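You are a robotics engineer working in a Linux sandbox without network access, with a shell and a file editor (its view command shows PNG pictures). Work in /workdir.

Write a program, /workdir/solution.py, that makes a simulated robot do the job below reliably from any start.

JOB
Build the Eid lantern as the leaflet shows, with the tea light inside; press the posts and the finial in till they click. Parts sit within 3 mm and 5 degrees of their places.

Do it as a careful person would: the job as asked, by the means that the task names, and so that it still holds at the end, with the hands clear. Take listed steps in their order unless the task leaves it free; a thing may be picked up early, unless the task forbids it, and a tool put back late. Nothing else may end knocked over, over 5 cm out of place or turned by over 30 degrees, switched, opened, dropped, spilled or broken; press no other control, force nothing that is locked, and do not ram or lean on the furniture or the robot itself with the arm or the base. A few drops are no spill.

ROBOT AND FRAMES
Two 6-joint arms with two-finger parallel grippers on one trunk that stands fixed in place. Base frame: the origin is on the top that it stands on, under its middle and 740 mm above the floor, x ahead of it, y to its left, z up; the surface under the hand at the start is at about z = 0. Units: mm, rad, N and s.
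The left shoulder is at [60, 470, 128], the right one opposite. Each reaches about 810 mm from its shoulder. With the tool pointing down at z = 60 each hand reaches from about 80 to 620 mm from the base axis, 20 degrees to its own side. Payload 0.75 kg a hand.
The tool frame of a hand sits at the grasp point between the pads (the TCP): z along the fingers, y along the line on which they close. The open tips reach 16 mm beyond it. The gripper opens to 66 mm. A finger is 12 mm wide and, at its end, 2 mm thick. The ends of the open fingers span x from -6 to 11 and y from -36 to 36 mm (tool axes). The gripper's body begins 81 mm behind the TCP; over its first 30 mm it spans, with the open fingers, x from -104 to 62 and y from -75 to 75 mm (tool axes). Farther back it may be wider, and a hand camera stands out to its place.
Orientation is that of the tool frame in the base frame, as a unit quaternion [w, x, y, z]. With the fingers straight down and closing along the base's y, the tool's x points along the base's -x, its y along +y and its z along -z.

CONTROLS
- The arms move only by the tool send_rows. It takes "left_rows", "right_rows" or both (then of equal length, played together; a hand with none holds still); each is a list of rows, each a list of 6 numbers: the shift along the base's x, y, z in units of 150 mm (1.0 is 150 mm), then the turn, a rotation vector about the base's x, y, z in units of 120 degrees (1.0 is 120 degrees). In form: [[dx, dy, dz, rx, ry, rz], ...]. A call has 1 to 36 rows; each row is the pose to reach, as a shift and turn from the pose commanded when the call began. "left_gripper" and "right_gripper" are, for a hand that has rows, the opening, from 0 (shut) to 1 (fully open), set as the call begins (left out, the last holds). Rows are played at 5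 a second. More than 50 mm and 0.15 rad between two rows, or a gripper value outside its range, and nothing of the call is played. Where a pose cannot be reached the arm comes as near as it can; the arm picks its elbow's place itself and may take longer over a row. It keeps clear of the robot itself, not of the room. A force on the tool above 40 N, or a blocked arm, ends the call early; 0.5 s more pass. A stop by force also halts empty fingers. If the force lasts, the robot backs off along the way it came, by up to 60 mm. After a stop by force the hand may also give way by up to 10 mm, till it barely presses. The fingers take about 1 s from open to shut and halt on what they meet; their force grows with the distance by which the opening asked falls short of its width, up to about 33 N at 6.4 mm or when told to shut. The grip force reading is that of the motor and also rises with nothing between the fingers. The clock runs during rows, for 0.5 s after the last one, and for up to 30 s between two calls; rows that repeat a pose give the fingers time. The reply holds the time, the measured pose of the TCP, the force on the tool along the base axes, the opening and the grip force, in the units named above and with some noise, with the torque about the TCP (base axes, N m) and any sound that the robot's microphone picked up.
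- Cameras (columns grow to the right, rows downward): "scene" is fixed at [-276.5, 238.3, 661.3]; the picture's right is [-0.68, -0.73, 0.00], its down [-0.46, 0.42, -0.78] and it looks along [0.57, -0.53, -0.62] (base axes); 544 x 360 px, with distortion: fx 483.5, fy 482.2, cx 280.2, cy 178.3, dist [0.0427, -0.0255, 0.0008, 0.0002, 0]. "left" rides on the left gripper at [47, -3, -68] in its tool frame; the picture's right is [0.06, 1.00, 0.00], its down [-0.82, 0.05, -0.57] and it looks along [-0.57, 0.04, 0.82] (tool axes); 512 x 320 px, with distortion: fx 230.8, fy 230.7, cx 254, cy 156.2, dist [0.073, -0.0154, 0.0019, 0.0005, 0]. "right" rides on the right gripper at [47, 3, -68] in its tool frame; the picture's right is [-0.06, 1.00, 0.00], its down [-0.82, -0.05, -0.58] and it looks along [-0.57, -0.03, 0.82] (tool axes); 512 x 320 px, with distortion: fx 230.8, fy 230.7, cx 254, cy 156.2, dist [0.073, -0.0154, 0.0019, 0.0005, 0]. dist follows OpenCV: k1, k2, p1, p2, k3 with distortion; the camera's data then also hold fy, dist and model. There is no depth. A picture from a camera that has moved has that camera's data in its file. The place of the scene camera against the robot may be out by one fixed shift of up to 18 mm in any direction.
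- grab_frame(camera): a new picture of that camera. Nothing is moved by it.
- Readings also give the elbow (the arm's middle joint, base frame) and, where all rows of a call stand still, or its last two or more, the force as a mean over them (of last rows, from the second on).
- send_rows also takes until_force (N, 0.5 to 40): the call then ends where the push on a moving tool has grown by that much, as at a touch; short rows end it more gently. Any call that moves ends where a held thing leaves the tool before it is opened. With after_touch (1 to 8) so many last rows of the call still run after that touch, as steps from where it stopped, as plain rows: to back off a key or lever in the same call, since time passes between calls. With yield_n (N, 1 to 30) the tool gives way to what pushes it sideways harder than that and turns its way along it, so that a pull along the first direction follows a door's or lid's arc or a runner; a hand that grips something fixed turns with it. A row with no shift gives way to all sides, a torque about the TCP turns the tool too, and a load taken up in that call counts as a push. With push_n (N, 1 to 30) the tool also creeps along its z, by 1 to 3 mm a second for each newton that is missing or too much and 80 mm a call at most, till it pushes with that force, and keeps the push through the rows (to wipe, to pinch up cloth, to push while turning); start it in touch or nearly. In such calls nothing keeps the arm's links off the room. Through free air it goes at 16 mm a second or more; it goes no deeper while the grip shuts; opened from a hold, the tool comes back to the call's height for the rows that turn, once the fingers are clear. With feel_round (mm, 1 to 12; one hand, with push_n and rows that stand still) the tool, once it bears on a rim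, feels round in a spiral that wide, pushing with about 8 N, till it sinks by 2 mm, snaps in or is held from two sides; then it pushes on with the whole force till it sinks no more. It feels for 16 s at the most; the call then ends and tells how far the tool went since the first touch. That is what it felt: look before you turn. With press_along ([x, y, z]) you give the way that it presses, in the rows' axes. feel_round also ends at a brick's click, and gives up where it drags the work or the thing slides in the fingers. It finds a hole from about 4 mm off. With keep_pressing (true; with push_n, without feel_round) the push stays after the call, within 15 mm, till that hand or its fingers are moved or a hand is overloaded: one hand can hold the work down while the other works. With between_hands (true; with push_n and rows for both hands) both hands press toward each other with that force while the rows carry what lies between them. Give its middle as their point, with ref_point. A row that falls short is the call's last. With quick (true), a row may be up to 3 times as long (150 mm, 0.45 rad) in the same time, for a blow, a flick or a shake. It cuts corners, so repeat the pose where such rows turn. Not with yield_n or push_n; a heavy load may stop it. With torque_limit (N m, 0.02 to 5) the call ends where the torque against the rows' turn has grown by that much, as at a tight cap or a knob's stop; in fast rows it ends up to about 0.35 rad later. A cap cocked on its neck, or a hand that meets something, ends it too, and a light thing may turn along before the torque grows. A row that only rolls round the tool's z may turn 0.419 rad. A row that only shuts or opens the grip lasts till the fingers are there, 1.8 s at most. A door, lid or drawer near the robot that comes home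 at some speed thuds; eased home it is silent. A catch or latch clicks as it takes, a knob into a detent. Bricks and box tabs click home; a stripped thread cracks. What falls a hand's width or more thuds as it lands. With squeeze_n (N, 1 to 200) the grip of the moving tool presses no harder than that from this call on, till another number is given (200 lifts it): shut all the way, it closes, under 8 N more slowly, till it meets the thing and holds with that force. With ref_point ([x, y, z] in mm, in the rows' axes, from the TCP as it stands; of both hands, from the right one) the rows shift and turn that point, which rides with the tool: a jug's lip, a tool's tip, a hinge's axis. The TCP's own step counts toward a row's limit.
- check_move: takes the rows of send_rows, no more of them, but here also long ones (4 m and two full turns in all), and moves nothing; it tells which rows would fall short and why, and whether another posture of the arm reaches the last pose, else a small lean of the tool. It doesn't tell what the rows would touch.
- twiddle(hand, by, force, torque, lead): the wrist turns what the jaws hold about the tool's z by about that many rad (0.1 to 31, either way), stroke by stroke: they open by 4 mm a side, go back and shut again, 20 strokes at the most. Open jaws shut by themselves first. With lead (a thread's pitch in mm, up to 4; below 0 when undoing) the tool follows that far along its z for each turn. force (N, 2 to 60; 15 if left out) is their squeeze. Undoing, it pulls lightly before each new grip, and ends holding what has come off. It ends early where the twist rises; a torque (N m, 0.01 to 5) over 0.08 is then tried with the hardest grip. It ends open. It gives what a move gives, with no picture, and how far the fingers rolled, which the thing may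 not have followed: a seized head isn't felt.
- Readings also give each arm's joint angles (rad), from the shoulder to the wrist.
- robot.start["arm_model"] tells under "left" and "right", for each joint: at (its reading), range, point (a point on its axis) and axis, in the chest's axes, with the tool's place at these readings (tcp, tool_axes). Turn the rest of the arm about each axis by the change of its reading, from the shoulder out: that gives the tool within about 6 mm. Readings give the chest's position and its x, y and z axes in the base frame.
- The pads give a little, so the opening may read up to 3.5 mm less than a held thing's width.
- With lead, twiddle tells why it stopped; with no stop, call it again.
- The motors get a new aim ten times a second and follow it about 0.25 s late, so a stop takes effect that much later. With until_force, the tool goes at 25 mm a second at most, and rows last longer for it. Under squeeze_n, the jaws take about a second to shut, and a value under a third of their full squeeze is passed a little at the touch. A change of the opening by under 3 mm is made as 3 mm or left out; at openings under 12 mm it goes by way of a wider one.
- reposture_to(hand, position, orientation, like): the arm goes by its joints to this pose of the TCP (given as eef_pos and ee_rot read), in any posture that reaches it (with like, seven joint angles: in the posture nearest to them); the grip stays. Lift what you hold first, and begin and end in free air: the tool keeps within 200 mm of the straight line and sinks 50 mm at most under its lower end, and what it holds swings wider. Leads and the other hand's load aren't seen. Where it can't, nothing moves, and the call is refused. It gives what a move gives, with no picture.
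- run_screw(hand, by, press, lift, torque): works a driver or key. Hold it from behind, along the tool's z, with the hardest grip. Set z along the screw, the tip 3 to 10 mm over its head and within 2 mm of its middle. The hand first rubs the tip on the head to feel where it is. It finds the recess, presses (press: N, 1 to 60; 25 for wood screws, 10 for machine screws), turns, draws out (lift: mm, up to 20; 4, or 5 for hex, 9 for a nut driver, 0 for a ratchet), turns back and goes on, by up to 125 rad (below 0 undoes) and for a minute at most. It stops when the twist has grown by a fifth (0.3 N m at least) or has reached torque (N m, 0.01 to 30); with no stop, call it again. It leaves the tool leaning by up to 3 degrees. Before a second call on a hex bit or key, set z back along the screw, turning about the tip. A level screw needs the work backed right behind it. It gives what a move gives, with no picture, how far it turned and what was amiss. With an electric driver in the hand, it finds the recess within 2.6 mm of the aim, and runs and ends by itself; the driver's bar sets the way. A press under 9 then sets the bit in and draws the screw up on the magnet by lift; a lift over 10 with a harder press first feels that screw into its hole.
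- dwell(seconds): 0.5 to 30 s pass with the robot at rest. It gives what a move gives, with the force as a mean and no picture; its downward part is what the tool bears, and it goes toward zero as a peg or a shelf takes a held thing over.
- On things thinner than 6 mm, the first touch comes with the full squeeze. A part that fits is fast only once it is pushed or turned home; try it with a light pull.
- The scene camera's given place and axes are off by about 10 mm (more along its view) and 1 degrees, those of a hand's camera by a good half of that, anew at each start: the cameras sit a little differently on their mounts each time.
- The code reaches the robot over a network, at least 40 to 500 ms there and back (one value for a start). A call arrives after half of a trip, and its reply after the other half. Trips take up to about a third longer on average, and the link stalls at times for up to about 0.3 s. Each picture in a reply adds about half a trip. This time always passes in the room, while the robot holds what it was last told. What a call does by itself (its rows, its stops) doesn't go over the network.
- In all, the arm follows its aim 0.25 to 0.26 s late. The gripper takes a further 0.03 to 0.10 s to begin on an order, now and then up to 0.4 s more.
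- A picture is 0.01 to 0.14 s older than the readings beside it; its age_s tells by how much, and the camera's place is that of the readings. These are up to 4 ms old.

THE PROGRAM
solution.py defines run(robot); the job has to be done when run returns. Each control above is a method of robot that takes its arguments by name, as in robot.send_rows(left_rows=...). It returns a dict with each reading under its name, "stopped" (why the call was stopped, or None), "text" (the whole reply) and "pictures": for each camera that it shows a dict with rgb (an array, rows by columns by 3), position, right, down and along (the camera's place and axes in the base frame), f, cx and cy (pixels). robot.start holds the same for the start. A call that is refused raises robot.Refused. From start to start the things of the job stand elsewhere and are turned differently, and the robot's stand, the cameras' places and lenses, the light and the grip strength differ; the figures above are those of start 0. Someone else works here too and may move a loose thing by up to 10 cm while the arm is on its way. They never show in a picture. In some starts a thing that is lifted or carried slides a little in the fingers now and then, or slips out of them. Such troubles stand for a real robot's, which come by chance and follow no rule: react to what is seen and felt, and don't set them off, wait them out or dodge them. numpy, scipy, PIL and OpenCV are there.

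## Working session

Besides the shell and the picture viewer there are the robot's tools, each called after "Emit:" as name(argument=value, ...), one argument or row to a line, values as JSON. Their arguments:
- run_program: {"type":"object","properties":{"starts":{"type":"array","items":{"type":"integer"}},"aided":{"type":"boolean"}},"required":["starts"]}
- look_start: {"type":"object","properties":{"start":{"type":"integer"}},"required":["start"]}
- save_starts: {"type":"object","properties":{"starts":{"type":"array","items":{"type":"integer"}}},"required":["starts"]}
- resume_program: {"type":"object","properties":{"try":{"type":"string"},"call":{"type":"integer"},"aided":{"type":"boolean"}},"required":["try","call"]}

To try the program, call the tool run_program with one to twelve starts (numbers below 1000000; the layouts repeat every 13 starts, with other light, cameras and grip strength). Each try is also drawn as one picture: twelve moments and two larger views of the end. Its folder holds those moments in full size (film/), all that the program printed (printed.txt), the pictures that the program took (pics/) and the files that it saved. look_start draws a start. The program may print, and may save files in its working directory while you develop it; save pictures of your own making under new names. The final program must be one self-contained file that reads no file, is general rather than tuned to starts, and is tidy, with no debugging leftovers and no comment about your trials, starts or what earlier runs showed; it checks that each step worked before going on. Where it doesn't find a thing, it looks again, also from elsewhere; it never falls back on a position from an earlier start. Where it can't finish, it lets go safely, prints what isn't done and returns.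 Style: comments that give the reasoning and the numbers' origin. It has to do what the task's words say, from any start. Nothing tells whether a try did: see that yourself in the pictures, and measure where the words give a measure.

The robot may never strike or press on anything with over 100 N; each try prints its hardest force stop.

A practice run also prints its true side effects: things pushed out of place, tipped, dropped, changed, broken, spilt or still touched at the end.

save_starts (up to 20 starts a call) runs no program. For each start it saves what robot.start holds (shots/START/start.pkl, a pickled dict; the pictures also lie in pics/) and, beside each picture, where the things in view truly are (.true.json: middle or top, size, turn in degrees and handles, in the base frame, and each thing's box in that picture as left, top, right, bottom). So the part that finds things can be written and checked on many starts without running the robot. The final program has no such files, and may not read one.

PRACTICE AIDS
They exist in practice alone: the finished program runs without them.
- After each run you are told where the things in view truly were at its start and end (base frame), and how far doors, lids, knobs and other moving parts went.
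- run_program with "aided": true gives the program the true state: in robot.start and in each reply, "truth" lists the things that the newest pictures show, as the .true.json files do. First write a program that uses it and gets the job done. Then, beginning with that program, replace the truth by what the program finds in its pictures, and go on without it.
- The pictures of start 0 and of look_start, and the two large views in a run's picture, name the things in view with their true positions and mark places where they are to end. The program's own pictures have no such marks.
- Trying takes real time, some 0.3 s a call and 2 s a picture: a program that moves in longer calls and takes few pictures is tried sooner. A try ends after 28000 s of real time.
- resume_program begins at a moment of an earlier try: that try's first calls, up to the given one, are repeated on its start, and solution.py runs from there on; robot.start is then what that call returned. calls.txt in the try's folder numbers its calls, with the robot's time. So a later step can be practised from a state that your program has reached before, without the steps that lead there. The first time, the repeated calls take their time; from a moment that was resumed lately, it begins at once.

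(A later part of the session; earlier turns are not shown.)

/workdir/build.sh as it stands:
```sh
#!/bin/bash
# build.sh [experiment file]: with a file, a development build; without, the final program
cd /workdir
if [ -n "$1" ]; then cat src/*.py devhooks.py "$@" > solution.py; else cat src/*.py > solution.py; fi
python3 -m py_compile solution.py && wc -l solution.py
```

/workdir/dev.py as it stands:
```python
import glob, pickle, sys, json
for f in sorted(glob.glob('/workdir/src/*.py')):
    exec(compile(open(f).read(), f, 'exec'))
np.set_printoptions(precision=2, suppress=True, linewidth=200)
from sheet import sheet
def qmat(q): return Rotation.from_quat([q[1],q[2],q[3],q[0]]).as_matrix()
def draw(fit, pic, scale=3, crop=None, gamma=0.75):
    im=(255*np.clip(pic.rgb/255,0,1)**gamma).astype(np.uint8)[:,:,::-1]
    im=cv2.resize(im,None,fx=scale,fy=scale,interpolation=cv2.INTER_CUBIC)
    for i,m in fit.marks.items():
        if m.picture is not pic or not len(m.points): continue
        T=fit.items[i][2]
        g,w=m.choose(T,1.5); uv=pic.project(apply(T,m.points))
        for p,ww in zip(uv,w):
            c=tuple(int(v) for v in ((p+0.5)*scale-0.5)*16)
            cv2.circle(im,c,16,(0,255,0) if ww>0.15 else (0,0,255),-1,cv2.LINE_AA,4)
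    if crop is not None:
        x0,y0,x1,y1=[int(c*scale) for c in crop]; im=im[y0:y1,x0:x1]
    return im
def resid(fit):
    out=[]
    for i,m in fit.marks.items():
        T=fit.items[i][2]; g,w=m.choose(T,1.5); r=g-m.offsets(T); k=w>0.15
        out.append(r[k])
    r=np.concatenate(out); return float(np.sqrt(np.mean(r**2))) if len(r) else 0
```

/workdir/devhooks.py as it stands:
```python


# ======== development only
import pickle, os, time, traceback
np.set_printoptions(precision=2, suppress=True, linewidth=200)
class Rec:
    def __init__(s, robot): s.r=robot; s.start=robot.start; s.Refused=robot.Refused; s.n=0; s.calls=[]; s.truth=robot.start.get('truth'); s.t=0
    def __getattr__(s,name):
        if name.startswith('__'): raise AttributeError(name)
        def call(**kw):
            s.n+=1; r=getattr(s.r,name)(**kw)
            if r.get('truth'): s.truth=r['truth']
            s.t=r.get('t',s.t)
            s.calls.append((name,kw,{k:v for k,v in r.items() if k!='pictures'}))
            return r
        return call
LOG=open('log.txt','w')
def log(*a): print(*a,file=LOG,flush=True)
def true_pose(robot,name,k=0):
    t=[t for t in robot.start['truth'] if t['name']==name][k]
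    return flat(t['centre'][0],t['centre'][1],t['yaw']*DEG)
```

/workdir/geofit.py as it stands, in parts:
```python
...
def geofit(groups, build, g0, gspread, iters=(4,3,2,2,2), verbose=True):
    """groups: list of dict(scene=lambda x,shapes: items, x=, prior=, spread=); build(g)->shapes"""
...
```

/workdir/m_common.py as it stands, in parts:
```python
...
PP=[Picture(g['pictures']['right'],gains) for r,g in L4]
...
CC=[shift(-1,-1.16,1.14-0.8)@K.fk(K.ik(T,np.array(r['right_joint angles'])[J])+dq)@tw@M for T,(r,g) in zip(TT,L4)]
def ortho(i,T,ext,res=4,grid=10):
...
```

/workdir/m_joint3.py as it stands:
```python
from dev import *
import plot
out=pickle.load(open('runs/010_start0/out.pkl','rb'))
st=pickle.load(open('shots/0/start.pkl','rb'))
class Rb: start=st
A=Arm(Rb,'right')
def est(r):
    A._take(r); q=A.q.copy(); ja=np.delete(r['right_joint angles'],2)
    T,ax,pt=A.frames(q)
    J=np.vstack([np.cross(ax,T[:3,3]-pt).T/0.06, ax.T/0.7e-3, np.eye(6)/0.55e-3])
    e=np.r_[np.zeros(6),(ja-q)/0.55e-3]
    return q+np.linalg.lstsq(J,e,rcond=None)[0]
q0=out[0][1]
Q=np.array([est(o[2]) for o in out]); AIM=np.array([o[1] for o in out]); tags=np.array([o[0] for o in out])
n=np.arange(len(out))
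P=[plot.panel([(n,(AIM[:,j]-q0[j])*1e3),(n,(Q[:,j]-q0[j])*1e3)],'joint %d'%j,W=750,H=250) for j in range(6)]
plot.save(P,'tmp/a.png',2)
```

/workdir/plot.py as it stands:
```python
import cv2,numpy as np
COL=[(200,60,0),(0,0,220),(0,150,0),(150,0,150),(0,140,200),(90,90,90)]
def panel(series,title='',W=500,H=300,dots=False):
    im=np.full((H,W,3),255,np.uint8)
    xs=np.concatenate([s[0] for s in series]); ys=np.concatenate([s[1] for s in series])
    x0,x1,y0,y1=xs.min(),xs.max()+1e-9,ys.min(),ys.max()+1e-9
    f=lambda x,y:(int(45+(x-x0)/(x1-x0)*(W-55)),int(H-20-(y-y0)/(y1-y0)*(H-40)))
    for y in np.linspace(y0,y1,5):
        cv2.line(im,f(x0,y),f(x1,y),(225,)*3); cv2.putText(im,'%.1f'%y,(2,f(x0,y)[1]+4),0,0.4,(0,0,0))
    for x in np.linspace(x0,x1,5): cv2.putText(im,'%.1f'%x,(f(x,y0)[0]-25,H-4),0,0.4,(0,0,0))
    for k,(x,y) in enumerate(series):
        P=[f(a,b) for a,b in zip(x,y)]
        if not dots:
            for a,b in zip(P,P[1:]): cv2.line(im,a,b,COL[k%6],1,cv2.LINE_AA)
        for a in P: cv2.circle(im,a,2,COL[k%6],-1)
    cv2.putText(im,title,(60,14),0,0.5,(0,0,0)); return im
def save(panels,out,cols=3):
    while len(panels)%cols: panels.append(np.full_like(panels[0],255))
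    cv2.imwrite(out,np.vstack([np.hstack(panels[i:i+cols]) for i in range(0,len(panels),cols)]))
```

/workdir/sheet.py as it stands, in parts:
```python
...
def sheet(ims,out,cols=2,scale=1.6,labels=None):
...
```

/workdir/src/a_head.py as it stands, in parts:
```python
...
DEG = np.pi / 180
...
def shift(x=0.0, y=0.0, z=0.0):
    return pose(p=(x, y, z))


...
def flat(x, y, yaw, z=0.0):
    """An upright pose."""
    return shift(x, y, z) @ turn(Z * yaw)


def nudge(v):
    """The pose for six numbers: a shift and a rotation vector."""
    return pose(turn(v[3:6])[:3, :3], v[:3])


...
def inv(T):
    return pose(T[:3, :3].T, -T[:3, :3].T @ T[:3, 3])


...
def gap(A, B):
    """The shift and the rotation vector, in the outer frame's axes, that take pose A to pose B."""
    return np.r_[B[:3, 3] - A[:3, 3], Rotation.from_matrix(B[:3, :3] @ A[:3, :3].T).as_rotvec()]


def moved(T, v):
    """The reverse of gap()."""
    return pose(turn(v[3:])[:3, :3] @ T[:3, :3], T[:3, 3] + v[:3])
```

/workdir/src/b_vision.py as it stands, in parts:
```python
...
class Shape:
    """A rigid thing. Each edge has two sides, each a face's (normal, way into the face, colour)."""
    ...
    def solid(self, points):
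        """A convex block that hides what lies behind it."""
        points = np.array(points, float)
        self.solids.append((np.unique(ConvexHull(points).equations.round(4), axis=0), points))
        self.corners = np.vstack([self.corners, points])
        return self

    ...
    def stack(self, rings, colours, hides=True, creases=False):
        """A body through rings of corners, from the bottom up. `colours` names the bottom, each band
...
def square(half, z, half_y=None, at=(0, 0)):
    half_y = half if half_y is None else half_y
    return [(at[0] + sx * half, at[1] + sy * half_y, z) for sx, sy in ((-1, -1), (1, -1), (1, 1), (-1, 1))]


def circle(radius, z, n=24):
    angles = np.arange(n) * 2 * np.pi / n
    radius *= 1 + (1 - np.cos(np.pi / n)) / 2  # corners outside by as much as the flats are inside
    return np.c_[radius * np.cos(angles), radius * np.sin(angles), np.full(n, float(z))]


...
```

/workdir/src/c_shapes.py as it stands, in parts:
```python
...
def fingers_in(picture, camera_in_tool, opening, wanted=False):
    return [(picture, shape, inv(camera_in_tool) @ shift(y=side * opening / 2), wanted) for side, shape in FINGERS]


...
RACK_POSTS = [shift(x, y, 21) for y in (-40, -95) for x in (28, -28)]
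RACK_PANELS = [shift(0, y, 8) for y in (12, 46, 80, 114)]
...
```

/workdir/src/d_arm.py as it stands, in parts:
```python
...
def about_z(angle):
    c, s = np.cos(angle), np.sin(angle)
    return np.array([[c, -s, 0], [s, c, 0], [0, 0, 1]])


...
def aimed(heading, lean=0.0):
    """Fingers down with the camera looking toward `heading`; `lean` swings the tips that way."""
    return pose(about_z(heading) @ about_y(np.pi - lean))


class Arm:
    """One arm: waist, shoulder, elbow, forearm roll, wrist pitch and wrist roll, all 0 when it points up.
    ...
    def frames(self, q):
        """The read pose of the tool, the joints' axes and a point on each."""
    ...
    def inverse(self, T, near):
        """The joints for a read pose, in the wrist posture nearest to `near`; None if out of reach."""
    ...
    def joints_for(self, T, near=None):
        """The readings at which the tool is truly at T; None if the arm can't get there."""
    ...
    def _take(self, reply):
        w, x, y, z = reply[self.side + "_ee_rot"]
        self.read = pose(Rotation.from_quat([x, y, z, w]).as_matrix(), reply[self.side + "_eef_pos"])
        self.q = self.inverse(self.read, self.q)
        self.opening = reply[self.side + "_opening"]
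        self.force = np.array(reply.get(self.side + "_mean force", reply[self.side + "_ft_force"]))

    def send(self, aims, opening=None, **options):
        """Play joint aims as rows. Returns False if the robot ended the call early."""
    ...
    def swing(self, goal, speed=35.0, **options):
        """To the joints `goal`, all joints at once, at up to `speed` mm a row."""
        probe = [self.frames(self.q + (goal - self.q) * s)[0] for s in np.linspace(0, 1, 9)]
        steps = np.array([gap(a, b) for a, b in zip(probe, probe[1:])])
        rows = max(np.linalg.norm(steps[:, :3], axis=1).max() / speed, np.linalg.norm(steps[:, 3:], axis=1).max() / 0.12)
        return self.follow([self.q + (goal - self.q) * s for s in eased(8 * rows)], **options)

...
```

Emit:
run_program(
  starts=[0],
  aided=true,
)

```text
start 0: the program ran to its end; ended at 141 s after 58 calls; force stops 0; side effects: none; picture: runs/010_start0/film.png
truly, at the start (base frame, mm): lantern base middle [360.0, -145.0, 11.0], turned -20.0 degrees; green lantern panel middle [330.0, 8.0, 57.0], turned -94.0 degrees; purple lantern panel middle [296.0, 11.0, 57.0], turned -94.0 degrees; purple lantern panel middle [228.0, 16.0, 57.0], turned -94.0 degrees; green lantern panel middle [262.0, 14.0, 57.0], turned -94.0 degrees; battery tea light middle [132.0, -168.0, 18.0], turned -154.0 degrees; lantern roof middle [304.0, -445.0, 37.0], turned -145.0 degrees; lantern post middle [125.0, 53.0, 65.0], turned -94.0 degrees; lantern post middle [121.0, -3.0, 65.0], turned -94.0 degrees; lantern post middle [180.0, 48.0, 65.0], turned -94.0 degrees; lantern post middle [176.0, -8.0, 65.0], turned -94.0 degrees; crescent finial middle [378.0, -266.0, 9.0], turned 87.0 degrees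; lantern parts rack middle [218.0, 17.0, 11.0], turned -94.0 degrees; green t-shirt middle [254.0, 258.0, 23.0], its own corners (two of the hem, then the upper outer ends) [[165.0, 238.0, 2.0], [235.0, 179.0, 15.0], [309.0, 170.0, 11.0], [219.0, 359.0, 1.0]], the middle of its top edge [361.0, 225.0, 14.0], 24% lying open; lantern parts board middle [282.0, -347.0, 10.0], turned -95.0 degrees; lantern leaflet middle [569.0, -170.0, 133.0], turned -90.0 degrees
truly, at the end (base frame, mm): lantern base middle [360.0, -145.0, 11.0], turned -20.0 degrees; green lantern panel middle [330.0, 8.0, 57.0], turned -94.0 degrees; purple lantern panel middle [296.0, 11.0, 57.0], turned -94.0 degrees; purple lantern panel middle [228.0, 16.0, 57.0], turned -94.0 degrees; green lantern panel middle [262.0, 14.0, 57.0], turned -94.0 degrees; battery tea light middle [132.0, -168.0, 18.0], turned -154.0 degrees; lantern roof middle [304.0, -445.0, 37.0], turned -145.0 degrees; lantern post middle [125.0, 53.0, 65.0], turned -94.0 degrees; lantern post middle [121.0, -3.0, 65.0], turned -94.0 degrees; lantern post middle [180.0, 48.0, 65.0], turned -94.0 degrees; lantern post middle [176.0, -8.0, 65.0], turned -94.0 degrees; crescent finial middle [378.0, -266.0, 9.0], turned 87.0 degrees; lantern leaflet middle [569.0, -170.0, 133.0], turned -90.0 degrees; lantern parts board middle [282.0, -347.0, 10.0], turned -95.0 degrees; green t-shirt middle [254.0, 258.0, 23.0], its own corners (two of the hem, then the upper outer ends) [[165.0, 238.0, 2.0], [235.0, 179.0, 15.0], [309.0, 170.0, 11.0], [219.0, 359.0, 1.0]], the middle of its top edge [361.0, 225.0, 14.0], 24% lying open; lantern parts rack middle [218.0, 17.0, 11.0], turned -94.0 degrees
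```

```bash
cd /workdir && python3 m_joint3.py
```

```text
(no output)
```

View /workdir/tmp/a.png

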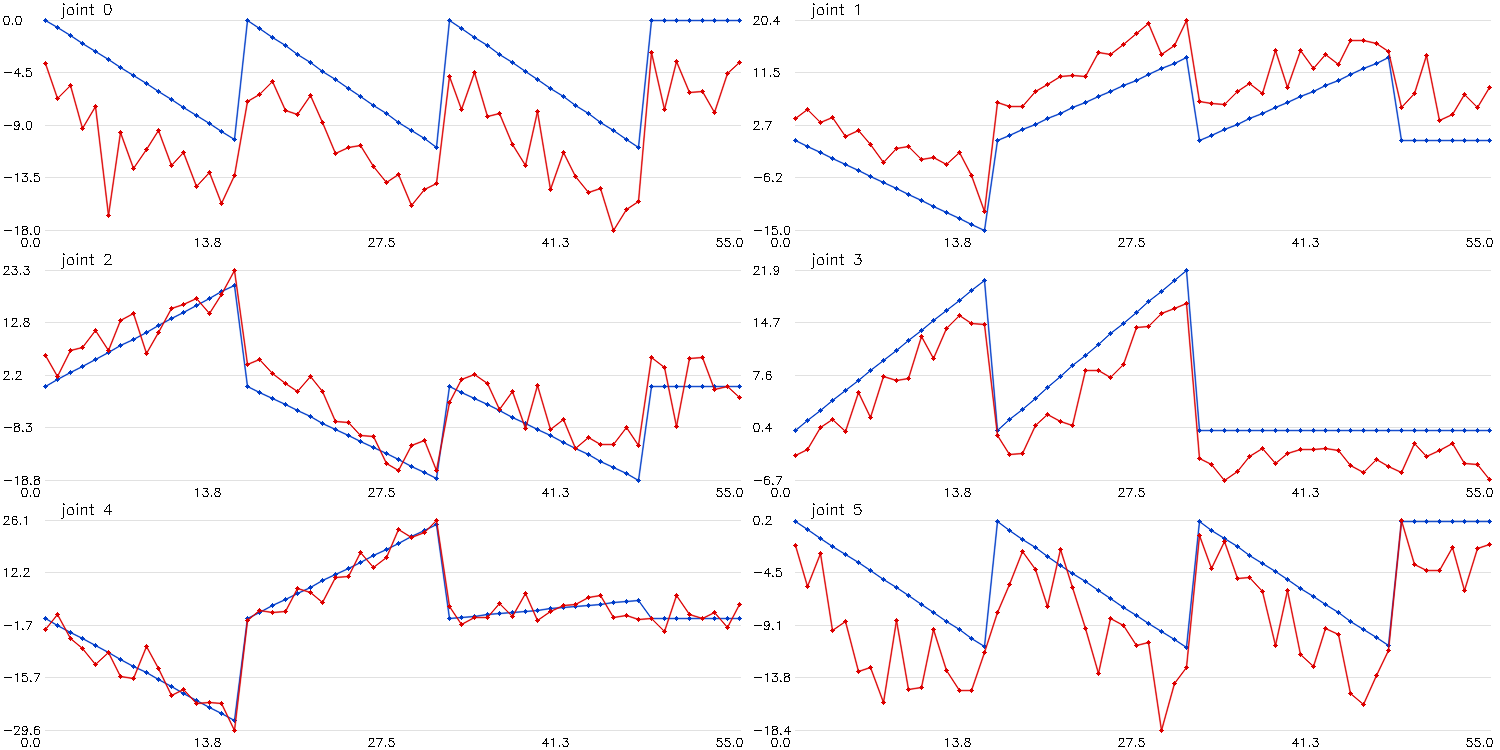

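```bash
cd /workdir && cat >> m_joint3.py <<'E'
L=(Q-AIM)*1e3; print(L.mean(0),L.std(0)); print(np.corrcoef(L.T))
G=np.array([gap(A.frames(a)[0],A.frames(q)[0]) for a,q in zip(AIM,Q)])*[1,1,1,1e3,1e3,1e3]
w=q0[0]; Rr=about_z(w); G=np.c_[G[:,:3]@Rr,G[:,3:]@Rr]
print('radial,tangential,z; rot',G.mean(0),G.std(0)); print(np.corrcoef(G.T))
print(G[tags=='same']); print([np.corrcoef(G[1:,i],G[:-1,i])[0,1].round(2) for i in range(6)])
E
python3 m_joint3.py
```

```text
[-5.51  5.9   2.66 -3.93 -0.33 -3.88] [1.86 2.31 3.43 1.63 2.8  2.75]
[[ 1.   -0.04  0.08 -0.46  0.05  0.61]
 [-0.04  1.   -0.78  0.06  0.5  -0.16]
 [ 0.08 -0.78  1.   -0.13 -0.7   0.12]
 [-0.46  0.06 -0.13  1.    0.08 -0.38]
 [ 0.05  0.5  -0.7   0.08  1.    0.01]
 [ 0.61 -0.16  0.12 -0.38  0.01  1.  ]]
radial,tangential,z; rot [-0.03 -2.99 -3.16 -3.86  8.24 -1.52] [0.64 0.66 0.66 1.63 2.39 2.19]
[[ 1.   -0.11  0.13  0.09 -0.3   0.11]
 [-0.11  1.   -0.02 -0.03  0.14  0.15]
 [ 0.13 -0.02  1.    0.12 -0.41 -0.13]
 [ 0.09 -0.03  0.12  1.   -0.04  0.07]
 [-0.3   0.14 -0.41 -0.04  1.    0.09]
 [ 0.11  0.15 -0.13  0.07  0.09  1.  ]]
[[-0.75 -2.28 -3.96 -5.74 11.25 -2.83]
 [ 0.55 -3.43 -4.29 -1.65  8.11 -3.86]
 [ 1.6  -2.17 -3.36 -3.54 12.44  0.75]
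 [-1.1  -3.05 -3.04 -2.67 10.13 -1.93]
 [-0.81 -2.78 -3.47 -1.65  9.98 -3.77]
 [ 0.45 -4.05 -2.9  -4.36  8.58 -1.68]
 [ 0.95 -2.77 -2.22 -4.56  3.06 -2.11]
 [ 0.46 -2.79 -2.9  -6.64 10.41 -1.48]]
[np.float64(0.19), np.float64(-0.12), np.float64(0.18), np.float64(-0.07), np.float64(-0.13), np.float64(0.09)]
```

```bash
cd /workdir && cat > x_joint.py <<'E'
def run(robot):
    robot=Rec(robot)
    R=Arm(robot,'right'); L=Arm(robot,'left')
    L.swing(L.joints_for(shift(300,420,250)@aimed(0)))
    T=shift(330,-175,210)@aimed(0.3,0.0); q=R.joints_for(T); P=R.frames(q)[0]
    x,y,z,w=Rotation.from_matrix(P[:3,:3]).as_quat()
    r=robot.reposture_to(hand='right',position=P[:3,3].tolist(),orientation=[w,x,y,z]); R._take(r); R.aim=q
    out=[]
    def go(tag,aims,look=False):
        R.send(aims); out.append((tag,R.aim.copy(),{k:v for k,v in R.reply.items() if k.startswith('right') or k=='t'},None))
    for name,v in (('z',[0,0,-1,0,0,0]),('x',[1,0,0,0,0,0]),('y',[0,1,0,0,0,0])):
        for d in [4,8,12]+list(12+0.3*np.arange(1,24)):
            P2=moved(P,np.array(v)*d); go(name,[R.inverse(P2,q)]*2)
        P=P2
    pickle.dump(out,open('out.pkl','wb'))
E
./build.sh x_joint.py; cat > m_joint4.py <<'E'
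exec(open('m_joint3.py').read().split("n=np.arange")[0].replace('010_','011_'))
n=np.arange(len(out)); G=np.array([gap(A.frames(a)[0],A.frames(q)[0]) for a,q in zip(AIM,Q)])*[1,1,1,1e3,1e3,1e3]
P=[plot.panel([(n,G[:,j]-G[:,j].mean()) for j in js],'pose error',W=750,H=300) for js in ((0,1,2),(3,4,5))]
P+=[plot.panel([(n,(Q-AIM)[:,j]*1e3) for j in js],'lag',W=750,H=300) for js in ((0,1,2),(3,4,5))]
plot.save(P,'tmp/a.png',2)
E
```

```text
711 solution.py
```

Emit:
run_program(
  starts=[0],
  aided=true,
)

```text
start 0: the program ran to its end; ended at 100 s after 80 calls; force stops 0; side effects: none; picture: runs/011_start0/film.png
truly, at the start (base frame, mm): lantern base middle [360.0, -145.0, 11.0], turned -20.0 degrees; green lantern panel middle [330.0, 8.0, 57.0], turned -94.0 degrees; purple lantern panel middle [296.0, 11.0, 57.0], turned -94.0 degrees; purple lantern panel middle [228.0, 16.0, 57.0], turned -94.0 degrees; green lantern panel middle [262.0, 14.0, 57.0], turned -94.0 degrees; battery tea light middle [132.0, -168.0, 18.0], turned -154.0 degrees; lantern roof middle [304.0, -445.0, 37.0], turned -145.0 degrees; lantern post middle [125.0, 53.0, 65.0], turned -94.0 degrees; lantern post middle [121.0, -3.0, 65.0], turned -94.0 degrees; lantern post middle [180.0, 48.0, 65.0], turned -94.0 degrees; lantern post middle [176.0, -8.0, 65.0], turned -94.0 degrees; crescent finial middle [378.0, -266.0, 9.0], turned 87.0 degrees; lantern parts rack middle [218.0, 17.0, 11.0], turned -94.0 degrees; green t-shirt middle [254.0, 258.0, 23.0], its own corners (two of the hem, then the upper outer ends) [[165.0, 238.0, 2.0], [235.0, 179.0, 15.0], [309.0, 170.0, 11.0], [219.0, 359.0, 1.0]], the middle of its top edge [361.0, 225.0, 14.0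], 24% lying open; lantern parts board middle [282.0, -347.0, 10.0], turned -95.0 degrees; lantern leaflet middle [569.0, -170.0, 133.0], turned -90.0 degrees
truly, at the end (base frame, mm): lantern base middle [360.0, -145.0, 11.0], turned -20.0 degrees; green lantern panel middle [330.0, 8.0, 57.0], turned -94.0 degrees; purple lantern panel middle [296.0, 11.0, 57.0], turned -94.0 degrees; purple lantern panel middle [228.0, 16.0, 57.0], turned -94.0 degrees; green lantern panel middle [262.0, 14.0, 57.0], turned -94.0 degrees; battery tea light middle [132.0, -168.0, 18.0], turned -154.0 degrees; lantern roof middle [304.0, -445.0, 37.0], turned -145.0 degrees; lantern post middle [125.0, 53.0, 65.0], turned -94.0 degrees; lantern post middle [121.0, -3.0, 65.0], turned -94.0 degrees; lantern post middle [180.0, 48.0, 65.0], turned -94.0 degrees; lantern post middle [176.0, -8.0, 65.0], turned -94.0 degrees; crescent finial middle [378.0, -266.0, 9.0], turned 87.0 degrees; lantern leaflet middle [569.0, -170.0, 133.0], turned -90.0 degrees; lantern parts board middle [282.0, -347.0, 10.0], turned -95.0 degrees; lantern parts rack middle [218.0, 17.0, 11.0], turned -94.0 degrees; green t-shirt middle [254.0, 258.0, 23.0], its own corners (two of the hem, then the upper outer ends) [[165.0, 238.0, 2.0], [235.0, 179.0, 15.0], [309.0, 170.0, 11.0], [219.0, 359.0, 1.0]], the middle of its top edge [361.0, 225.0, 14.0], 24% lying open
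```

```bash
cd /workdir && python3 m_joint4.py
```

```text
(no output)
```

View /workdir/tmp/a.png

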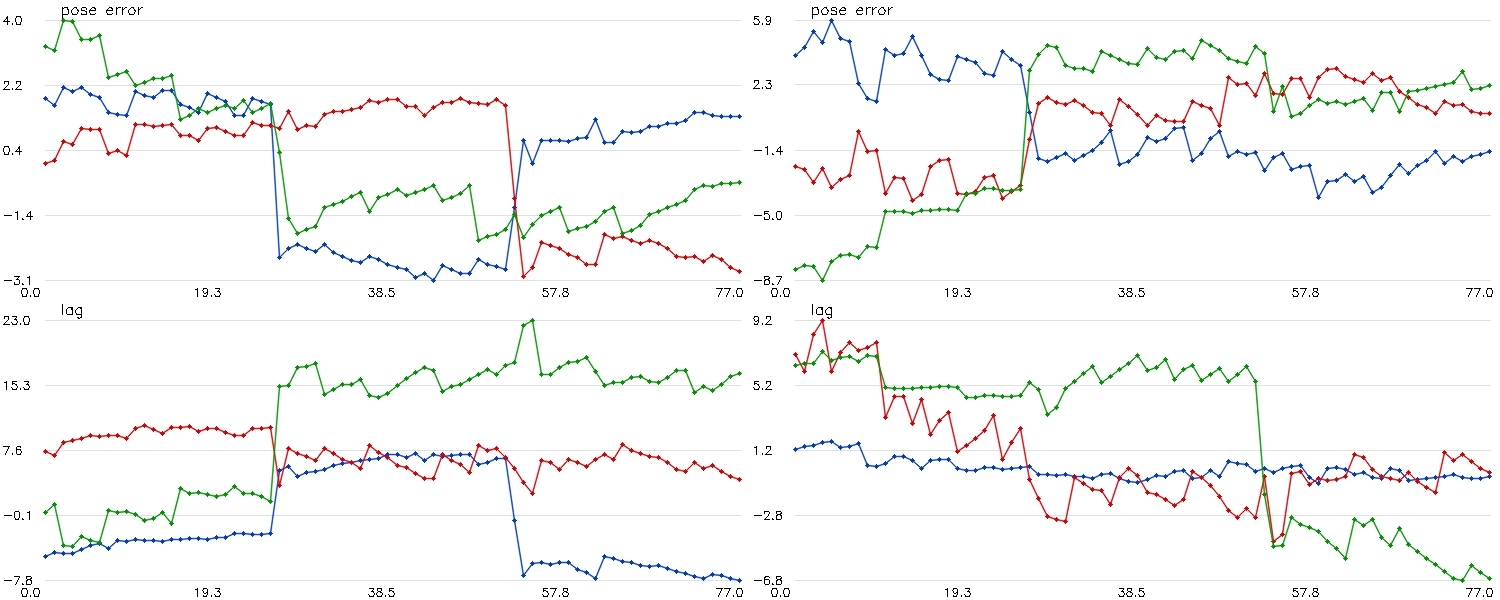

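```bash
cd /workdir && cat m_common.py && cat sheet.py | head -20 && python3 - <<'E'
from dev import *
for s in range(13):
    st=pickle.load(open(f'shots/{s}/start.pkl','rb'))
    th={}
    for f in sorted(glob.glob(f'shots/{s}/pics/*.true.json')):
        d=json.load(open(f)); d=d if isinstance(d,list) else d.get('things',d)
        for t in d:
            th[(t['name'],tuple(t['centre']))]=t
    sh=np.array([60,-470])
    def f(n): return [(t['centre'][0],t['centre'][1],t.get('yaw')) for k,t in th.items() if n in k[0]]
    rack=f('rack'); far=[]
    if rack:
        T=flat(rack[0][0],rack[0][1],rack[0][2]*DEG); far=[int(np.linalg.norm((T@P)[:2,3]-sh)) for P in RACK_PANELS+RACK_POSTS]
    print(s,'base',f('base'),'rack',rack,far,'roof',f('roof'),'fin',f('finial'),'tea',f('tea'),'board',f('board'),'leaf',f('leaflet'))
E
```

```text
from geofit import *
from kin import Kin,J
s0,M,_=pickle.load(open('tmp/kin0.pkl','rb'))
K=Kin(s0,'right')
L4=pickle.load(open('runs/004_start0/log.pkl','rb'))
gains=np.array([1.26,1.24,1.22])
M0=nudge(np.array([46.91,2.55,-68.52,0,0,0]))
PP=[Picture(g['pictures']['right'],gains) for r,g in L4]
TT=[pose(qmat(r['right_ee_rot']),r['right_eef_pos']) for r,g in L4]
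dq=np.array([-1.39,-0.15,0.08,3.16,0.47,0.48])*DEG
tw=nudge(np.r_[-0.4,-0.19,2.24,np.array([-0.22,-0.23,0.02])*DEG])
CC=[shift(-1,-1.16,1.14-0.8)@K.fk(K.ik(T,np.array(r['right_joint angles'])[J])+dq)@tw@M for T,(r,g) in zip(TT,L4)]
def ortho(i,T,ext,res=4,grid=10):
    x0,x1,y0,y1=ext; xs=np.arange(x0,x1,1/res); ys=np.arange(y1,y0,-1/res)
    P=np.stack([*np.meshgrid(xs,ys),np.zeros((len(ys),len(xs)))],-1)
    uv=PP[i].project(apply(inv(CC[i])@T,P)).astype(np.float32)
    im=cv2.remap(PP[i].rgb,uv,None,cv2.INTER_CUBIC); im=(255*np.clip(im/255,0,1)**.75).astype(np.uint8)[:,:,::-1].copy()
    for x in range(int(np.ceil(x0/grid))*grid,x1,grid):
        for y in range(int(np.ceil(y0/grid))*grid,y1,grid):
            cv2.circle(im,(int((x-x0)*res),int((y1-y)*res)),1,(0,0,255) if x and y else (255,0,0),-1)
        if x%(2*grid)==0: cv2.putText(im,str(x),(int((x-x0)*res)-8,im.shape[0]-3),0,0.4,(0,255,255))
    for y in range(int(np.ceil(y0/grid/2))*grid*2,y1,2*grid): cv2.putText(im,str(y),(0,int((y1-y)*res)+4),0,0.4,(0,255,255))
    return im
import cv2,glob,numpy as np,sys
def sheet(ims,out,cols=2,scale=1.6,labels=None):
    o=[]
    for k,im in enumerate(ims):
        im=cv2.resize(im,None,fx=scale,fy=scale,interpolation=cv2.INTER_CUBIC)
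        if labels: cv2.putText(im,str(labels[k]),(5,18),cv2.FONT_HERSHEY_SIMPLEX,0.6,(0,255,255),2)
        o.append(im)
    H=max(i.shape[0] for i in o); W=max(i.shape[1] for i in o)
    o=[np.pad(i,((0,H-i.shape[0]),(0,W-i.shape[1]),(0,0))) for i in o]
    while len(o)%cols: o.append(np.zeros_like(o[0]))
    cv2.imwrite(out,np.vstack([np.hstack(o[i:i+cols]) for i in range(0,len(o),cols)]))
if __name__=='__main__':
    out=sys.argv[1]; cols=int(sys.argv[2]); sc=float(sys.argv[3]); fs=sys.argv[4:]
    sheet([cv2.imread(f) for f in fs],out,cols,sc,[f.split('/')[-1][:-4] for f in fs])
0 base [(360.0, -145.0, -20.0)] rack [(218.0, 17.0, -94.0)] [515, 524, 536, 550, 476, 531, 469, 525] roof [(304.0, -445.0, -145.0)] fin [(378.0, -266.0, 87.0)] tea [(132.0, -168.0, -154.0)] board [(282.0, -347.0, -95.0)] leaf [(569.0, -170.0, -90.0)]
1 base [(344.0, -171.0, -43.0)] rack [(318.0, 5.0, -87.0)] [546, 565, 586, 607, 496, 545, 471, 523] roof [(409.0, -403.0, -2.0)] fin [(302.0, -471.0, 158.0)] tea [(475.0, -136.0, -58.0)] board [(288.0, -455.0, -88.0)] leaf [(618.0, -236.0, -90.0)]
2 base [(330.0, -213.0, 171.0)] rack [(316.0, -6.0, -67.0)] [539, 566, 594, 623, 481, 517, 439, 479] roof [(423.0, -448.0, 1.0)] fin [(151.0, -272.0, 148.0)] tea [(229.0, -354.0, -151.0)] board [(321.0, -439.0, -98.0)] leaf [(619.0, -220.0, -90.0)]
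3 base [(425.0, -204.0, 83.0)] rack [(253.0, -10.0, -66.0)] [507, 533, 559, 587, 450, 491, 412, 456] roof [(191.0, -316.0, -117.0)] fin [(311.0, -223.0, -28.0)] tea [(200.0, -520.0, -153.0)] board [(289.0, -397.0, -93.0)] leaf [(619.0, -220.0, -90.0)]
4 base [(281.0, -191.0, 177.0)] rack [(349.0, -35.0, -96.0)] [527, 545, 563, 583, 479, 530, 458, 512] roof [(376.0, -325.0, -88.0)] fin [(203.0, -482.0, 40.0)] tea [(349.0, -537.0, -109.0)] board [(325.0, -405.0, -90.0)] leaf [(612.0, -211.0, -92.0)]
5 base [(274.0, -146.0, 178.0)] rack [(205.0, 31.0, -89.0)] [525, 536, 550, 565, 483, 538, 474, 529] roof [(350.0, -438.0, -121.0)] fin [(94.0, -329.0, 139.0)] tea [(409.0, -83.0, -82.0)] board [(272.0, -367.0, -68.0)] leaf [(560.0, -200.0, -92.0)]
6 base [(338.0, -187.0, -96.0)] rack [(290.0, 29.0, -95.0)] [553, 566, 581, 597, 510, 564, 497, 552] roof [(319.0, -487.0, -119.0)] fin [(353.0, -372.0, -174.0)] tea [(145.0, -158.0, 165.0)] board [(280.0, -383.0, -113.0)] leaf [(587.0, -235.0, -90.0)]
7 base [(372.0, -252.0, 140.0)] rack [(268.0, -11.0, -94.0)] [508, 521, 537, 554, 464, 518, 451, 506] roof [(384.0, -474.0, 73.0)] fin [(233.0, -281.0, -175.0)] tea [(126.0, -339.0, 2.0)] board [(313.0, -444.0, -92.0)] leaf [(584.0, -268.0, -91.0)]
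8 base [(281.0, -224.0, -102.0)] rack [(273.0, -23.0, -106.0)] [497, 504, 514, 526, 462, 518, 460, 516] roof [(386.0, -456.0, 0.0)] fin [(459.0, -275.0, 101.0)] tea [(397.0, -202.0, -54.0)] board [(295.0, -395.0, -96.0)] leaf [(605.0, -221.0, -90.0)]
9 base [(367.0, -228.0, 6.0)] rack [] [] roof [(388.0, -434.0, 162.0)] fin [(271.0, -523.0, 141.0)] tea [(239.0, -374.0, 86.0)] board [(280.0, -409.0, -90.0)] leaf [(619.0, -220.0, -90.0)]
10 base [(386.0, -207.0, 75.0)] rack [(223.0, -2.0, -86.0)] [500, 515, 532, 550, 454, 507, 439, 493] roof [(190.0, -162.0, 107.0)] fin [(424.0, -365.0, -32.0)] tea [(245.0, -347.0, -134.0)] board [(285.0, -377.0, -88.0)] leaf [(571.0, -110.0, -90.0)]
11 base [(402.0, -250.0, -7.0)] rack [(303.0, -56.0, -91.0)] [486, 504, 523, 545, 436, 487, 414, 467] roof [(167.0, -213.0, -14.0)] fin [(373.0, -458.0, 154.0)] tea [(409.0, -365.0, -110.0)] board [(308.0, -423.0, -94.0)] leaf [(604.0, -239.0, -90.0)]
12 base [(285.0, -191.0, 174.0)] rack [] [] roof [(327.0, -416.0, -116.0)] fin [(392.0, -230.0, 143.0)] tea [(93.0, -231.0, -60.0)] board [(311.0, -390.0, -88.0)] leaf [(569.0, -170.0, -90.0)]
```

```bash
cd /workdir && python3 - <<'E'
exec(open('m_common.py').read())
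ims=[cv2.resize((255*np.clip(PP[i].rgb/255,0,1)**0.8).astype(np.uint8)[:,:,::-1],None,fx=1.25,fy=1.25,interpolation=cv2.INTER_CUBIC) for i in (0,6,8,10,11,12,14,15,17)]
cv2.imwrite('tmp/a.png',np.vstack([np.hstack(ims[i:i+3]) for i in (0,3,6)]))
E
```

```text
(no output)
```

View /workdir/tmp/a.png

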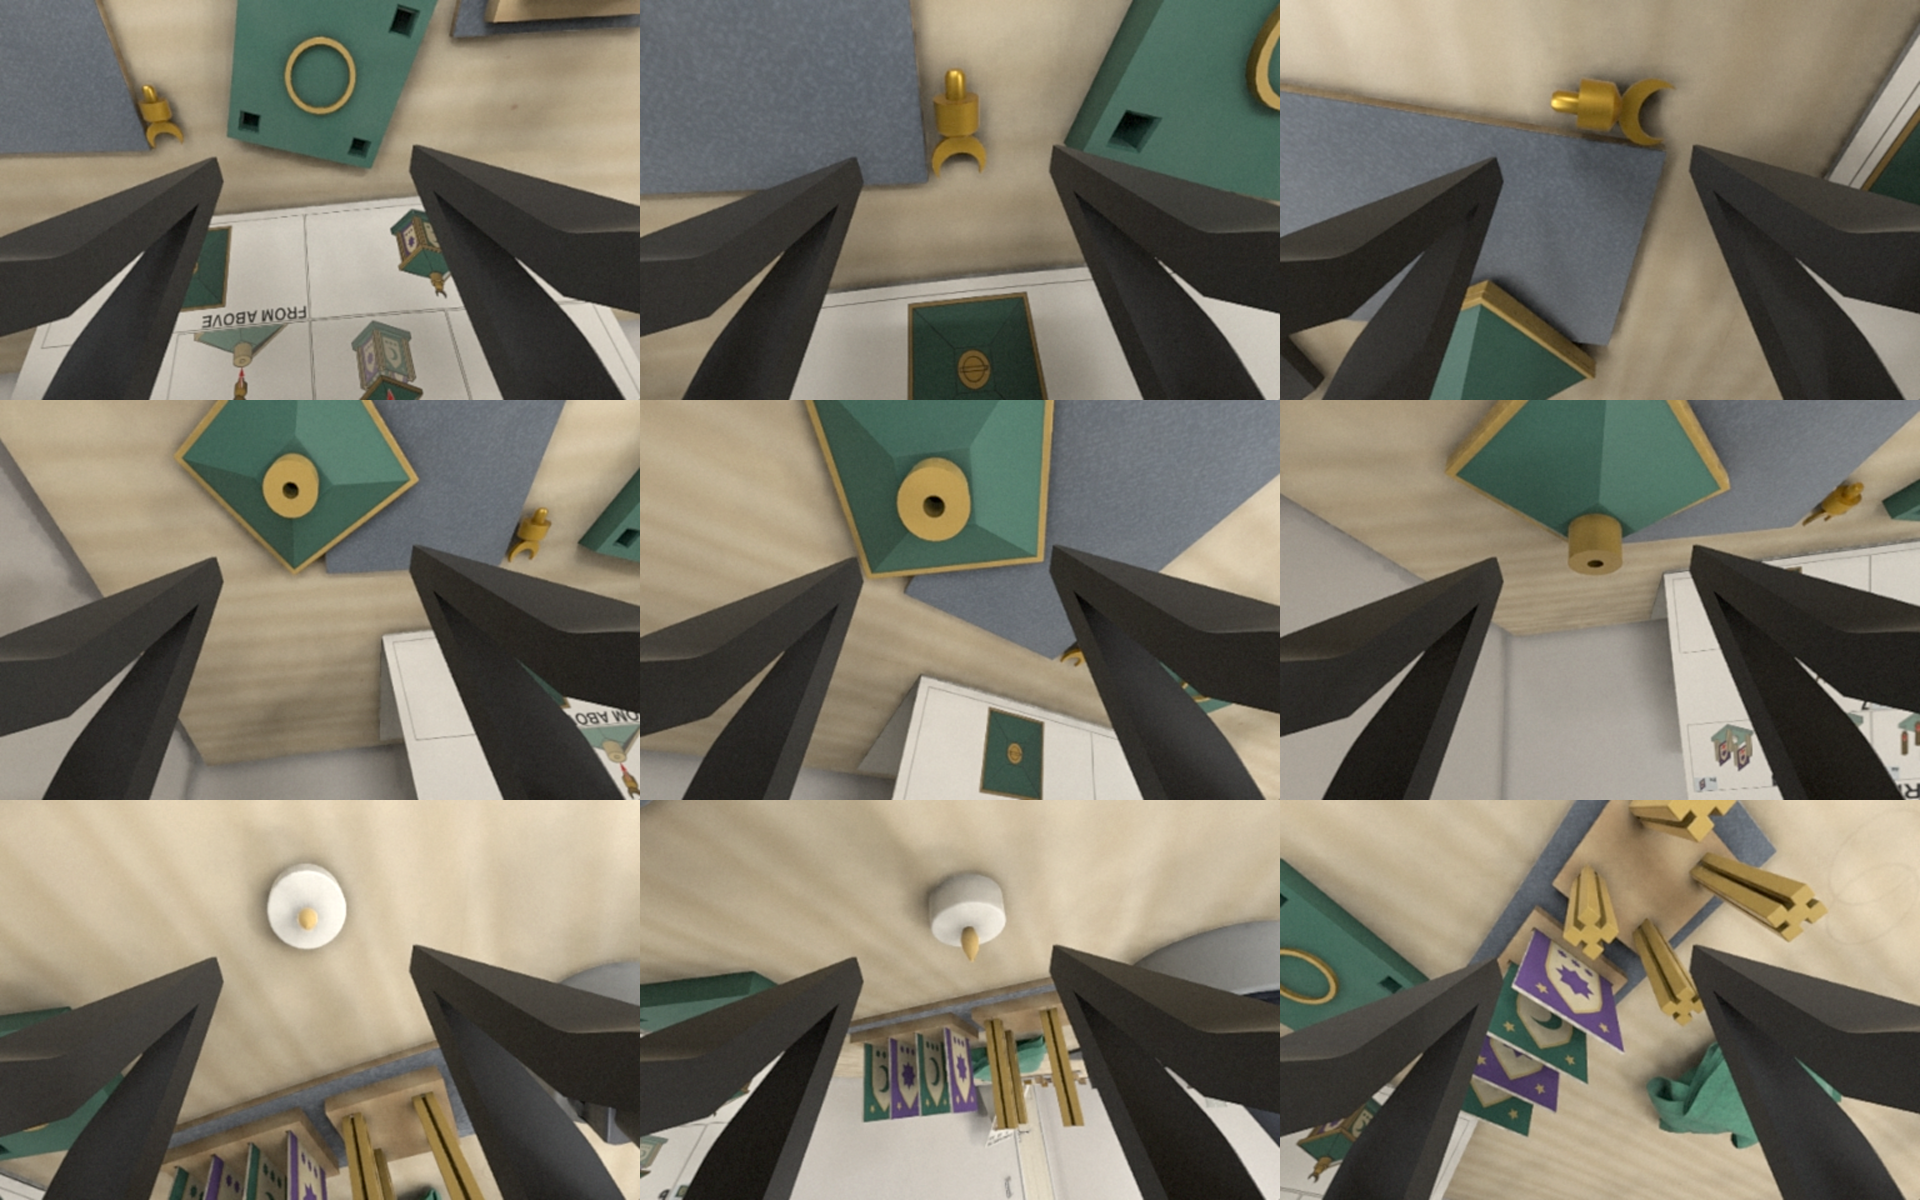

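```bash
cd /workdir && cat geofit.py m_rack.py
```

```text
from dev import *
def geofit(groups, build, g0, gspread, iters=(4,3,2,2,2), verbose=True):
    """groups: list of dict(scene=lambda x,shapes: items, x=, prior=, spread=); build(g)->shapes"""
    g=np.array(g0,float); g0=g.copy(); gs=np.array(gspread,float); n=len(g)
    for reach in iters:
        S=build(g); SD=[build(g+d) for d in np.eye(n)*0.05]
        H=np.diag(gs**-2.); b=H@(g0-g); rs=[]
        for G in groups:
            f=Fit(lambda x:G['scene'](x,S),G['x'],G['spread'],reaches=G.pop('first',None) or (reach,),prior=G['prior']); G['x']=f.x; G['fit']=f
            items=f.items; now=f._offsets(items)
            ch=[m.choose(items[i][2],0.9) for i,m in f.marks.items()]
            goal,w=(np.concatenate(c) for c in zip(*ch))
            Jx=np.stack([(f._offsets(G['scene'](f.x+d,S))-now)/1e-4 for d in np.eye(len(f.x))*1e-4],1)
            Jg=[]
            for S2 in SD:
                it2=G['scene'](f.x,S2); o=[]
                for i,m in f.marks.items():
                    t=items[i][1].table(); t2=it2[i][1].table(); a,bb=t['a'][m.edge],t['b'][m.edge]
                    al=(np.linalg.norm(m.points-a,axis=1)/np.linalg.norm(bb-a,axis=1))[:,None]
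                    a2,b2=t2['a'][m.edge],t2['b'][m.edge]
                    sw=(np.linalg.norm(a2-a,axis=1)>np.linalg.norm(b2-a,axis=1))[:,None]
                    a2,b2=np.where(sw,b2,a2),np.where(sw,a2,b2)
                    o.append(((m.picture.project(apply(it2[i][2],a2*(1-al)+b2*al))-m.pixel)*m.normal).sum(1))
                Jg.append((np.concatenate(o)-now)/0.05)
            Jg=np.stack(Jg,1); W=w/0.36; r=goal-now; Px=np.diag(np.array(G['spread'],float)**-2.)
            Hxx=(Jx.T*W)@Jx+Px; Hxg=(Jx.T*W)@Jg; bx=(Jx.T*W)@r+Px@(G['prior']-f.x)
            H+=(Jg.T*W)@Jg-Hxg.T@np.linalg.solve(Hxx,Hxg); b+=(Jg.T*W)@r-Hxg.T@np.linalg.solve(Hxx,bx)
            rs.append(resid(f))
        g=g+np.linalg.solve(H,b)
        if verbose: print(g,'rms %.2f'%np.mean(rs))
    print('sd',np.sqrt(np.diag(np.linalg.inv(H))))
    return g
from m_common import *
def post_shape(h=8,w=1.5,d=4,L=100):
    q=[(h,-h),(h,-w),(h-d,-w),(h-d,w),(h,w)]
    pts=[]
    for k in range(4):
        c,s=[(1,0),(0,1),(-1,0),(0,-1)][k]; pts+=[(c*x-s*y,s*x+c*y) for x,y in q]
    S=Shape().stack([[(x,y,z) for x,y in pts] for z in (0,L)],['gold']*3,hides=False)
    for sx in (1,-1):
        for sy in (1,-1): S.solid(square((h-w)/2,0,at=(sx*(h+w)/2,sy*(h+w)/2))+square((h-w)/2,L,at=(sx*(h+w)/2,sy*(h+w)/2)))
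    return S.solid(square(h-d,0)+square(h-d,L))
def build(g):
    bz,px,py0,py1,qx,qy0,qy1,pz,qz,h,w,d,L=g
    S=Shape().stack([square(62.5,0,135),square(62.5,bz,135)],[None,'wood','felt'])
    S.stack([square(px,z,(py1-py0)/2,(0,(py0+py1)/2)) for z in (bz,pz)],['wood']*3)
    S.stack([square(qx,z,(qy1-qy0)/2,(0,(qy0+qy1)/2)) for z in (bz,qz)],['wood']*3)
    return [S,post_shape(h,w,d,L)]
pan=Shape().stack([square(37.5,0,1),square(37.5,97,1)],['white']*3)
R=flat(218,17,-94*DEG)@shift(-1,0.5); groups=[]
for i in (14,15,16,17,18,19,20,21):
    p=PP[i]
    def scene(x,S,p=p,W=CC[i]):
        C=inv(W@nudge(x))@R
        return [(p,S[0],C,True)]+[(p,S[1],C@shift(a,b,21),True) for a in (-28,28) for b in (-95,-40)]+[(p,pan,C@shift(0,y,8)@turn(X*2*DEG),False) for y in (12,46,80,114)]+fingers_in(p,M,66)
    groups.append(dict(scene=scene,x=np.zeros(6),prior=np.zeros(6),spread=[2]*3+[.01]*3,first=(8,4),p=p))
g=geofit(groups,build,[8,46,-112,-22,47,0,124,21,21,8,1.5,4,100],[2]*13,iters=(4,3,2,2,2))
for G in groups: print(G['x'][:3],G['x'][3:]/DEG,np.round(list(G['fit'].found.values()),2),list(G['fit'].count.values()),round(resid(G['fit']),2))
sheet([draw(groups[k]['fit'],groups[k]['p'],3,(0,0,512,200)) for k in (2,3,4)],'tmp/a.png',1,1)
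```

```bash
cd /workdir && cat > m_roof.py <<'E'
from m_common import *
def roof(g):
    h,ez,ph,tz,th,cr,cz,hr=g
    S=Shape().stack([square(h,0),square(h,ez),square(ph,ez),square(th,tz)],[None,'gold','gold','green',None],creases=True)
    S.stack([circle(cr,tz-1),circle(cr,cz),circle(hr,cz),circle(hr,cz-10)],[None,'gold','gold','any',None],hides=False,creases=True)
    return [S.solid(np.vstack([circle(cr,tz),circle(cr,cz)]))]
groups=[]
for i in (8,10,11,12):
    p=PP[i]
    def scene(x,S,p=p,W=CC[i]):
        C=inv(W@nudge(x[6:]))@flat(304,-445,-145*DEG,37)@nudge(x[:6])@shift(z=-31)
        return [(p,S[0],C,True)]+fingers_in(p,M,66)
    groups.append(dict(scene=scene,x=np.zeros(12),prior=np.zeros(12),spread=[1]*3+[.1]*2+[.02]+[1]*3+[.005]*3,first=(16,8,4),p=p))
g=geofit(groups[1:],roof,[57,7,53,44,9,14,62,4.2],[.1,3,3,4,4,1,.5,1],iters=(4,4,3,2,2,2))
for G in groups[1:]: print(G['x'][:3],G['x'][3:6]/DEG,np.round(list(G['fit'].found.values()),2),list(G['fit'].count.values()),round(resid(G['fit']),2))
ims=[draw(groups[k]['fit'],groups[k]['p'],3,(100,0,400,150)) for k in (1,2,3)]
def tea(g):
    r,h,f0,f1,fz,top=g
    S=Shape().stack([circle(r,0),circle(r,h)],['white']*3,creases=True)
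    return [S.stack([circle(f0,h,12),circle(f1,fz,12),circle(0.7,top,12)],['gold']*4)]
groups=[]
for i in (14,15):
    p=PP[i]
    def scene(x,S,p=p,W=CC[i]):
        return [(p,S[0],inv(W@nudge(x[2:]))@shift(132+x[0],-168+x[1]),True)]+fingers_in(p,M,66)
    groups.append(dict(scene=scene,x=np.zeros(8),prior=np.zeros(8),spread=[3,3]+[1]*3+[.005]*3,first=(16,8,4),p=p))
g=geofit(groups,tea,[19,18,3,4,26,36],[.1,3,3,2,4,1],iters=(4,4,3,2,2,2))
for G in groups: print(G['x'],np.round(list(G['fit'].found.values()),2),list(G['fit'].count.values()),round(resid(G['fit']),2))
ims+=[cv2.resize(draw(G['fit'],G['p'],6,(170,25,320,150)),(540,450)) for G in groups]
F=flat(378,-266,-3*DEG,9)
ims+=[cv2.resize(np.hstack([ortho(i,F,(-28,28,-18,18),8,5) for i in (6,8)]),(900,290))]
sheet(ims,'tmp/a.png',2,1)
E
python3 m_roof.py
```

```text
[57.07  9.71 53.16 45.77 10.58 14.04 62.35  4.17] rms 0.47
[57.06 10.58 53.16 46.52 10.63 14.09 62.16  4.17] rms 0.31
[57.06 10.78 53.15 46.38 10.93 14.13 62.11  4.18] rms 0.25
[57.06 10.83 53.15 46.37 10.97 14.13 62.1   4.18] rms 0.25
[57.06 10.84 53.15 46.36 10.98 14.13 62.1   4.18] rms 0.24
[57.06 10.84 53.14 46.36 10.99 14.13 62.1   4.18] rms 0.24
sd [0.1  0.48 0.1  2.59 3.07 0.05 0.43 0.07]
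[ 0.63 -0.35  0.34] [-3.44  3.04 -0.85] [0.71] [569] 0.2
[ 0.62 -0.36  0.37] [-3.44  3.05 -0.89] [0.68] [658] 0.22
[ 1.04 -0.4   0.21] [-3.67  2.63 -0.82] [0.59] [595] 0.31
[18.85 17.08  2.69  4.19 25.05 35.49] rms 0.43
[18.92 16.15  2.54  4.31 24.31 35.2 ] rms 0.43
[18.95 15.74  2.43  4.37 24.11 35.1 ] rms 0.38
[18.95 15.66  2.37  4.43 24.22 35.28] rms 0.36
[18.95 15.62  2.35  4.48 24.53 35.55] rms 0.34
[18.95 15.61  2.36  4.52 24.79 35.67] rms 0.34
sd [0.08 0.23 0.28 0.17 0.75 0.42]
[-0.28  1.57 -0.09  0.07 -0.36 -0.    0.    0.  ] [0.84] [135] 0.24
[ 0.47  1.94 -0.03  0.1  -0.27  0.   -0.   -0.  ] [0.51] [191] 0.45
```

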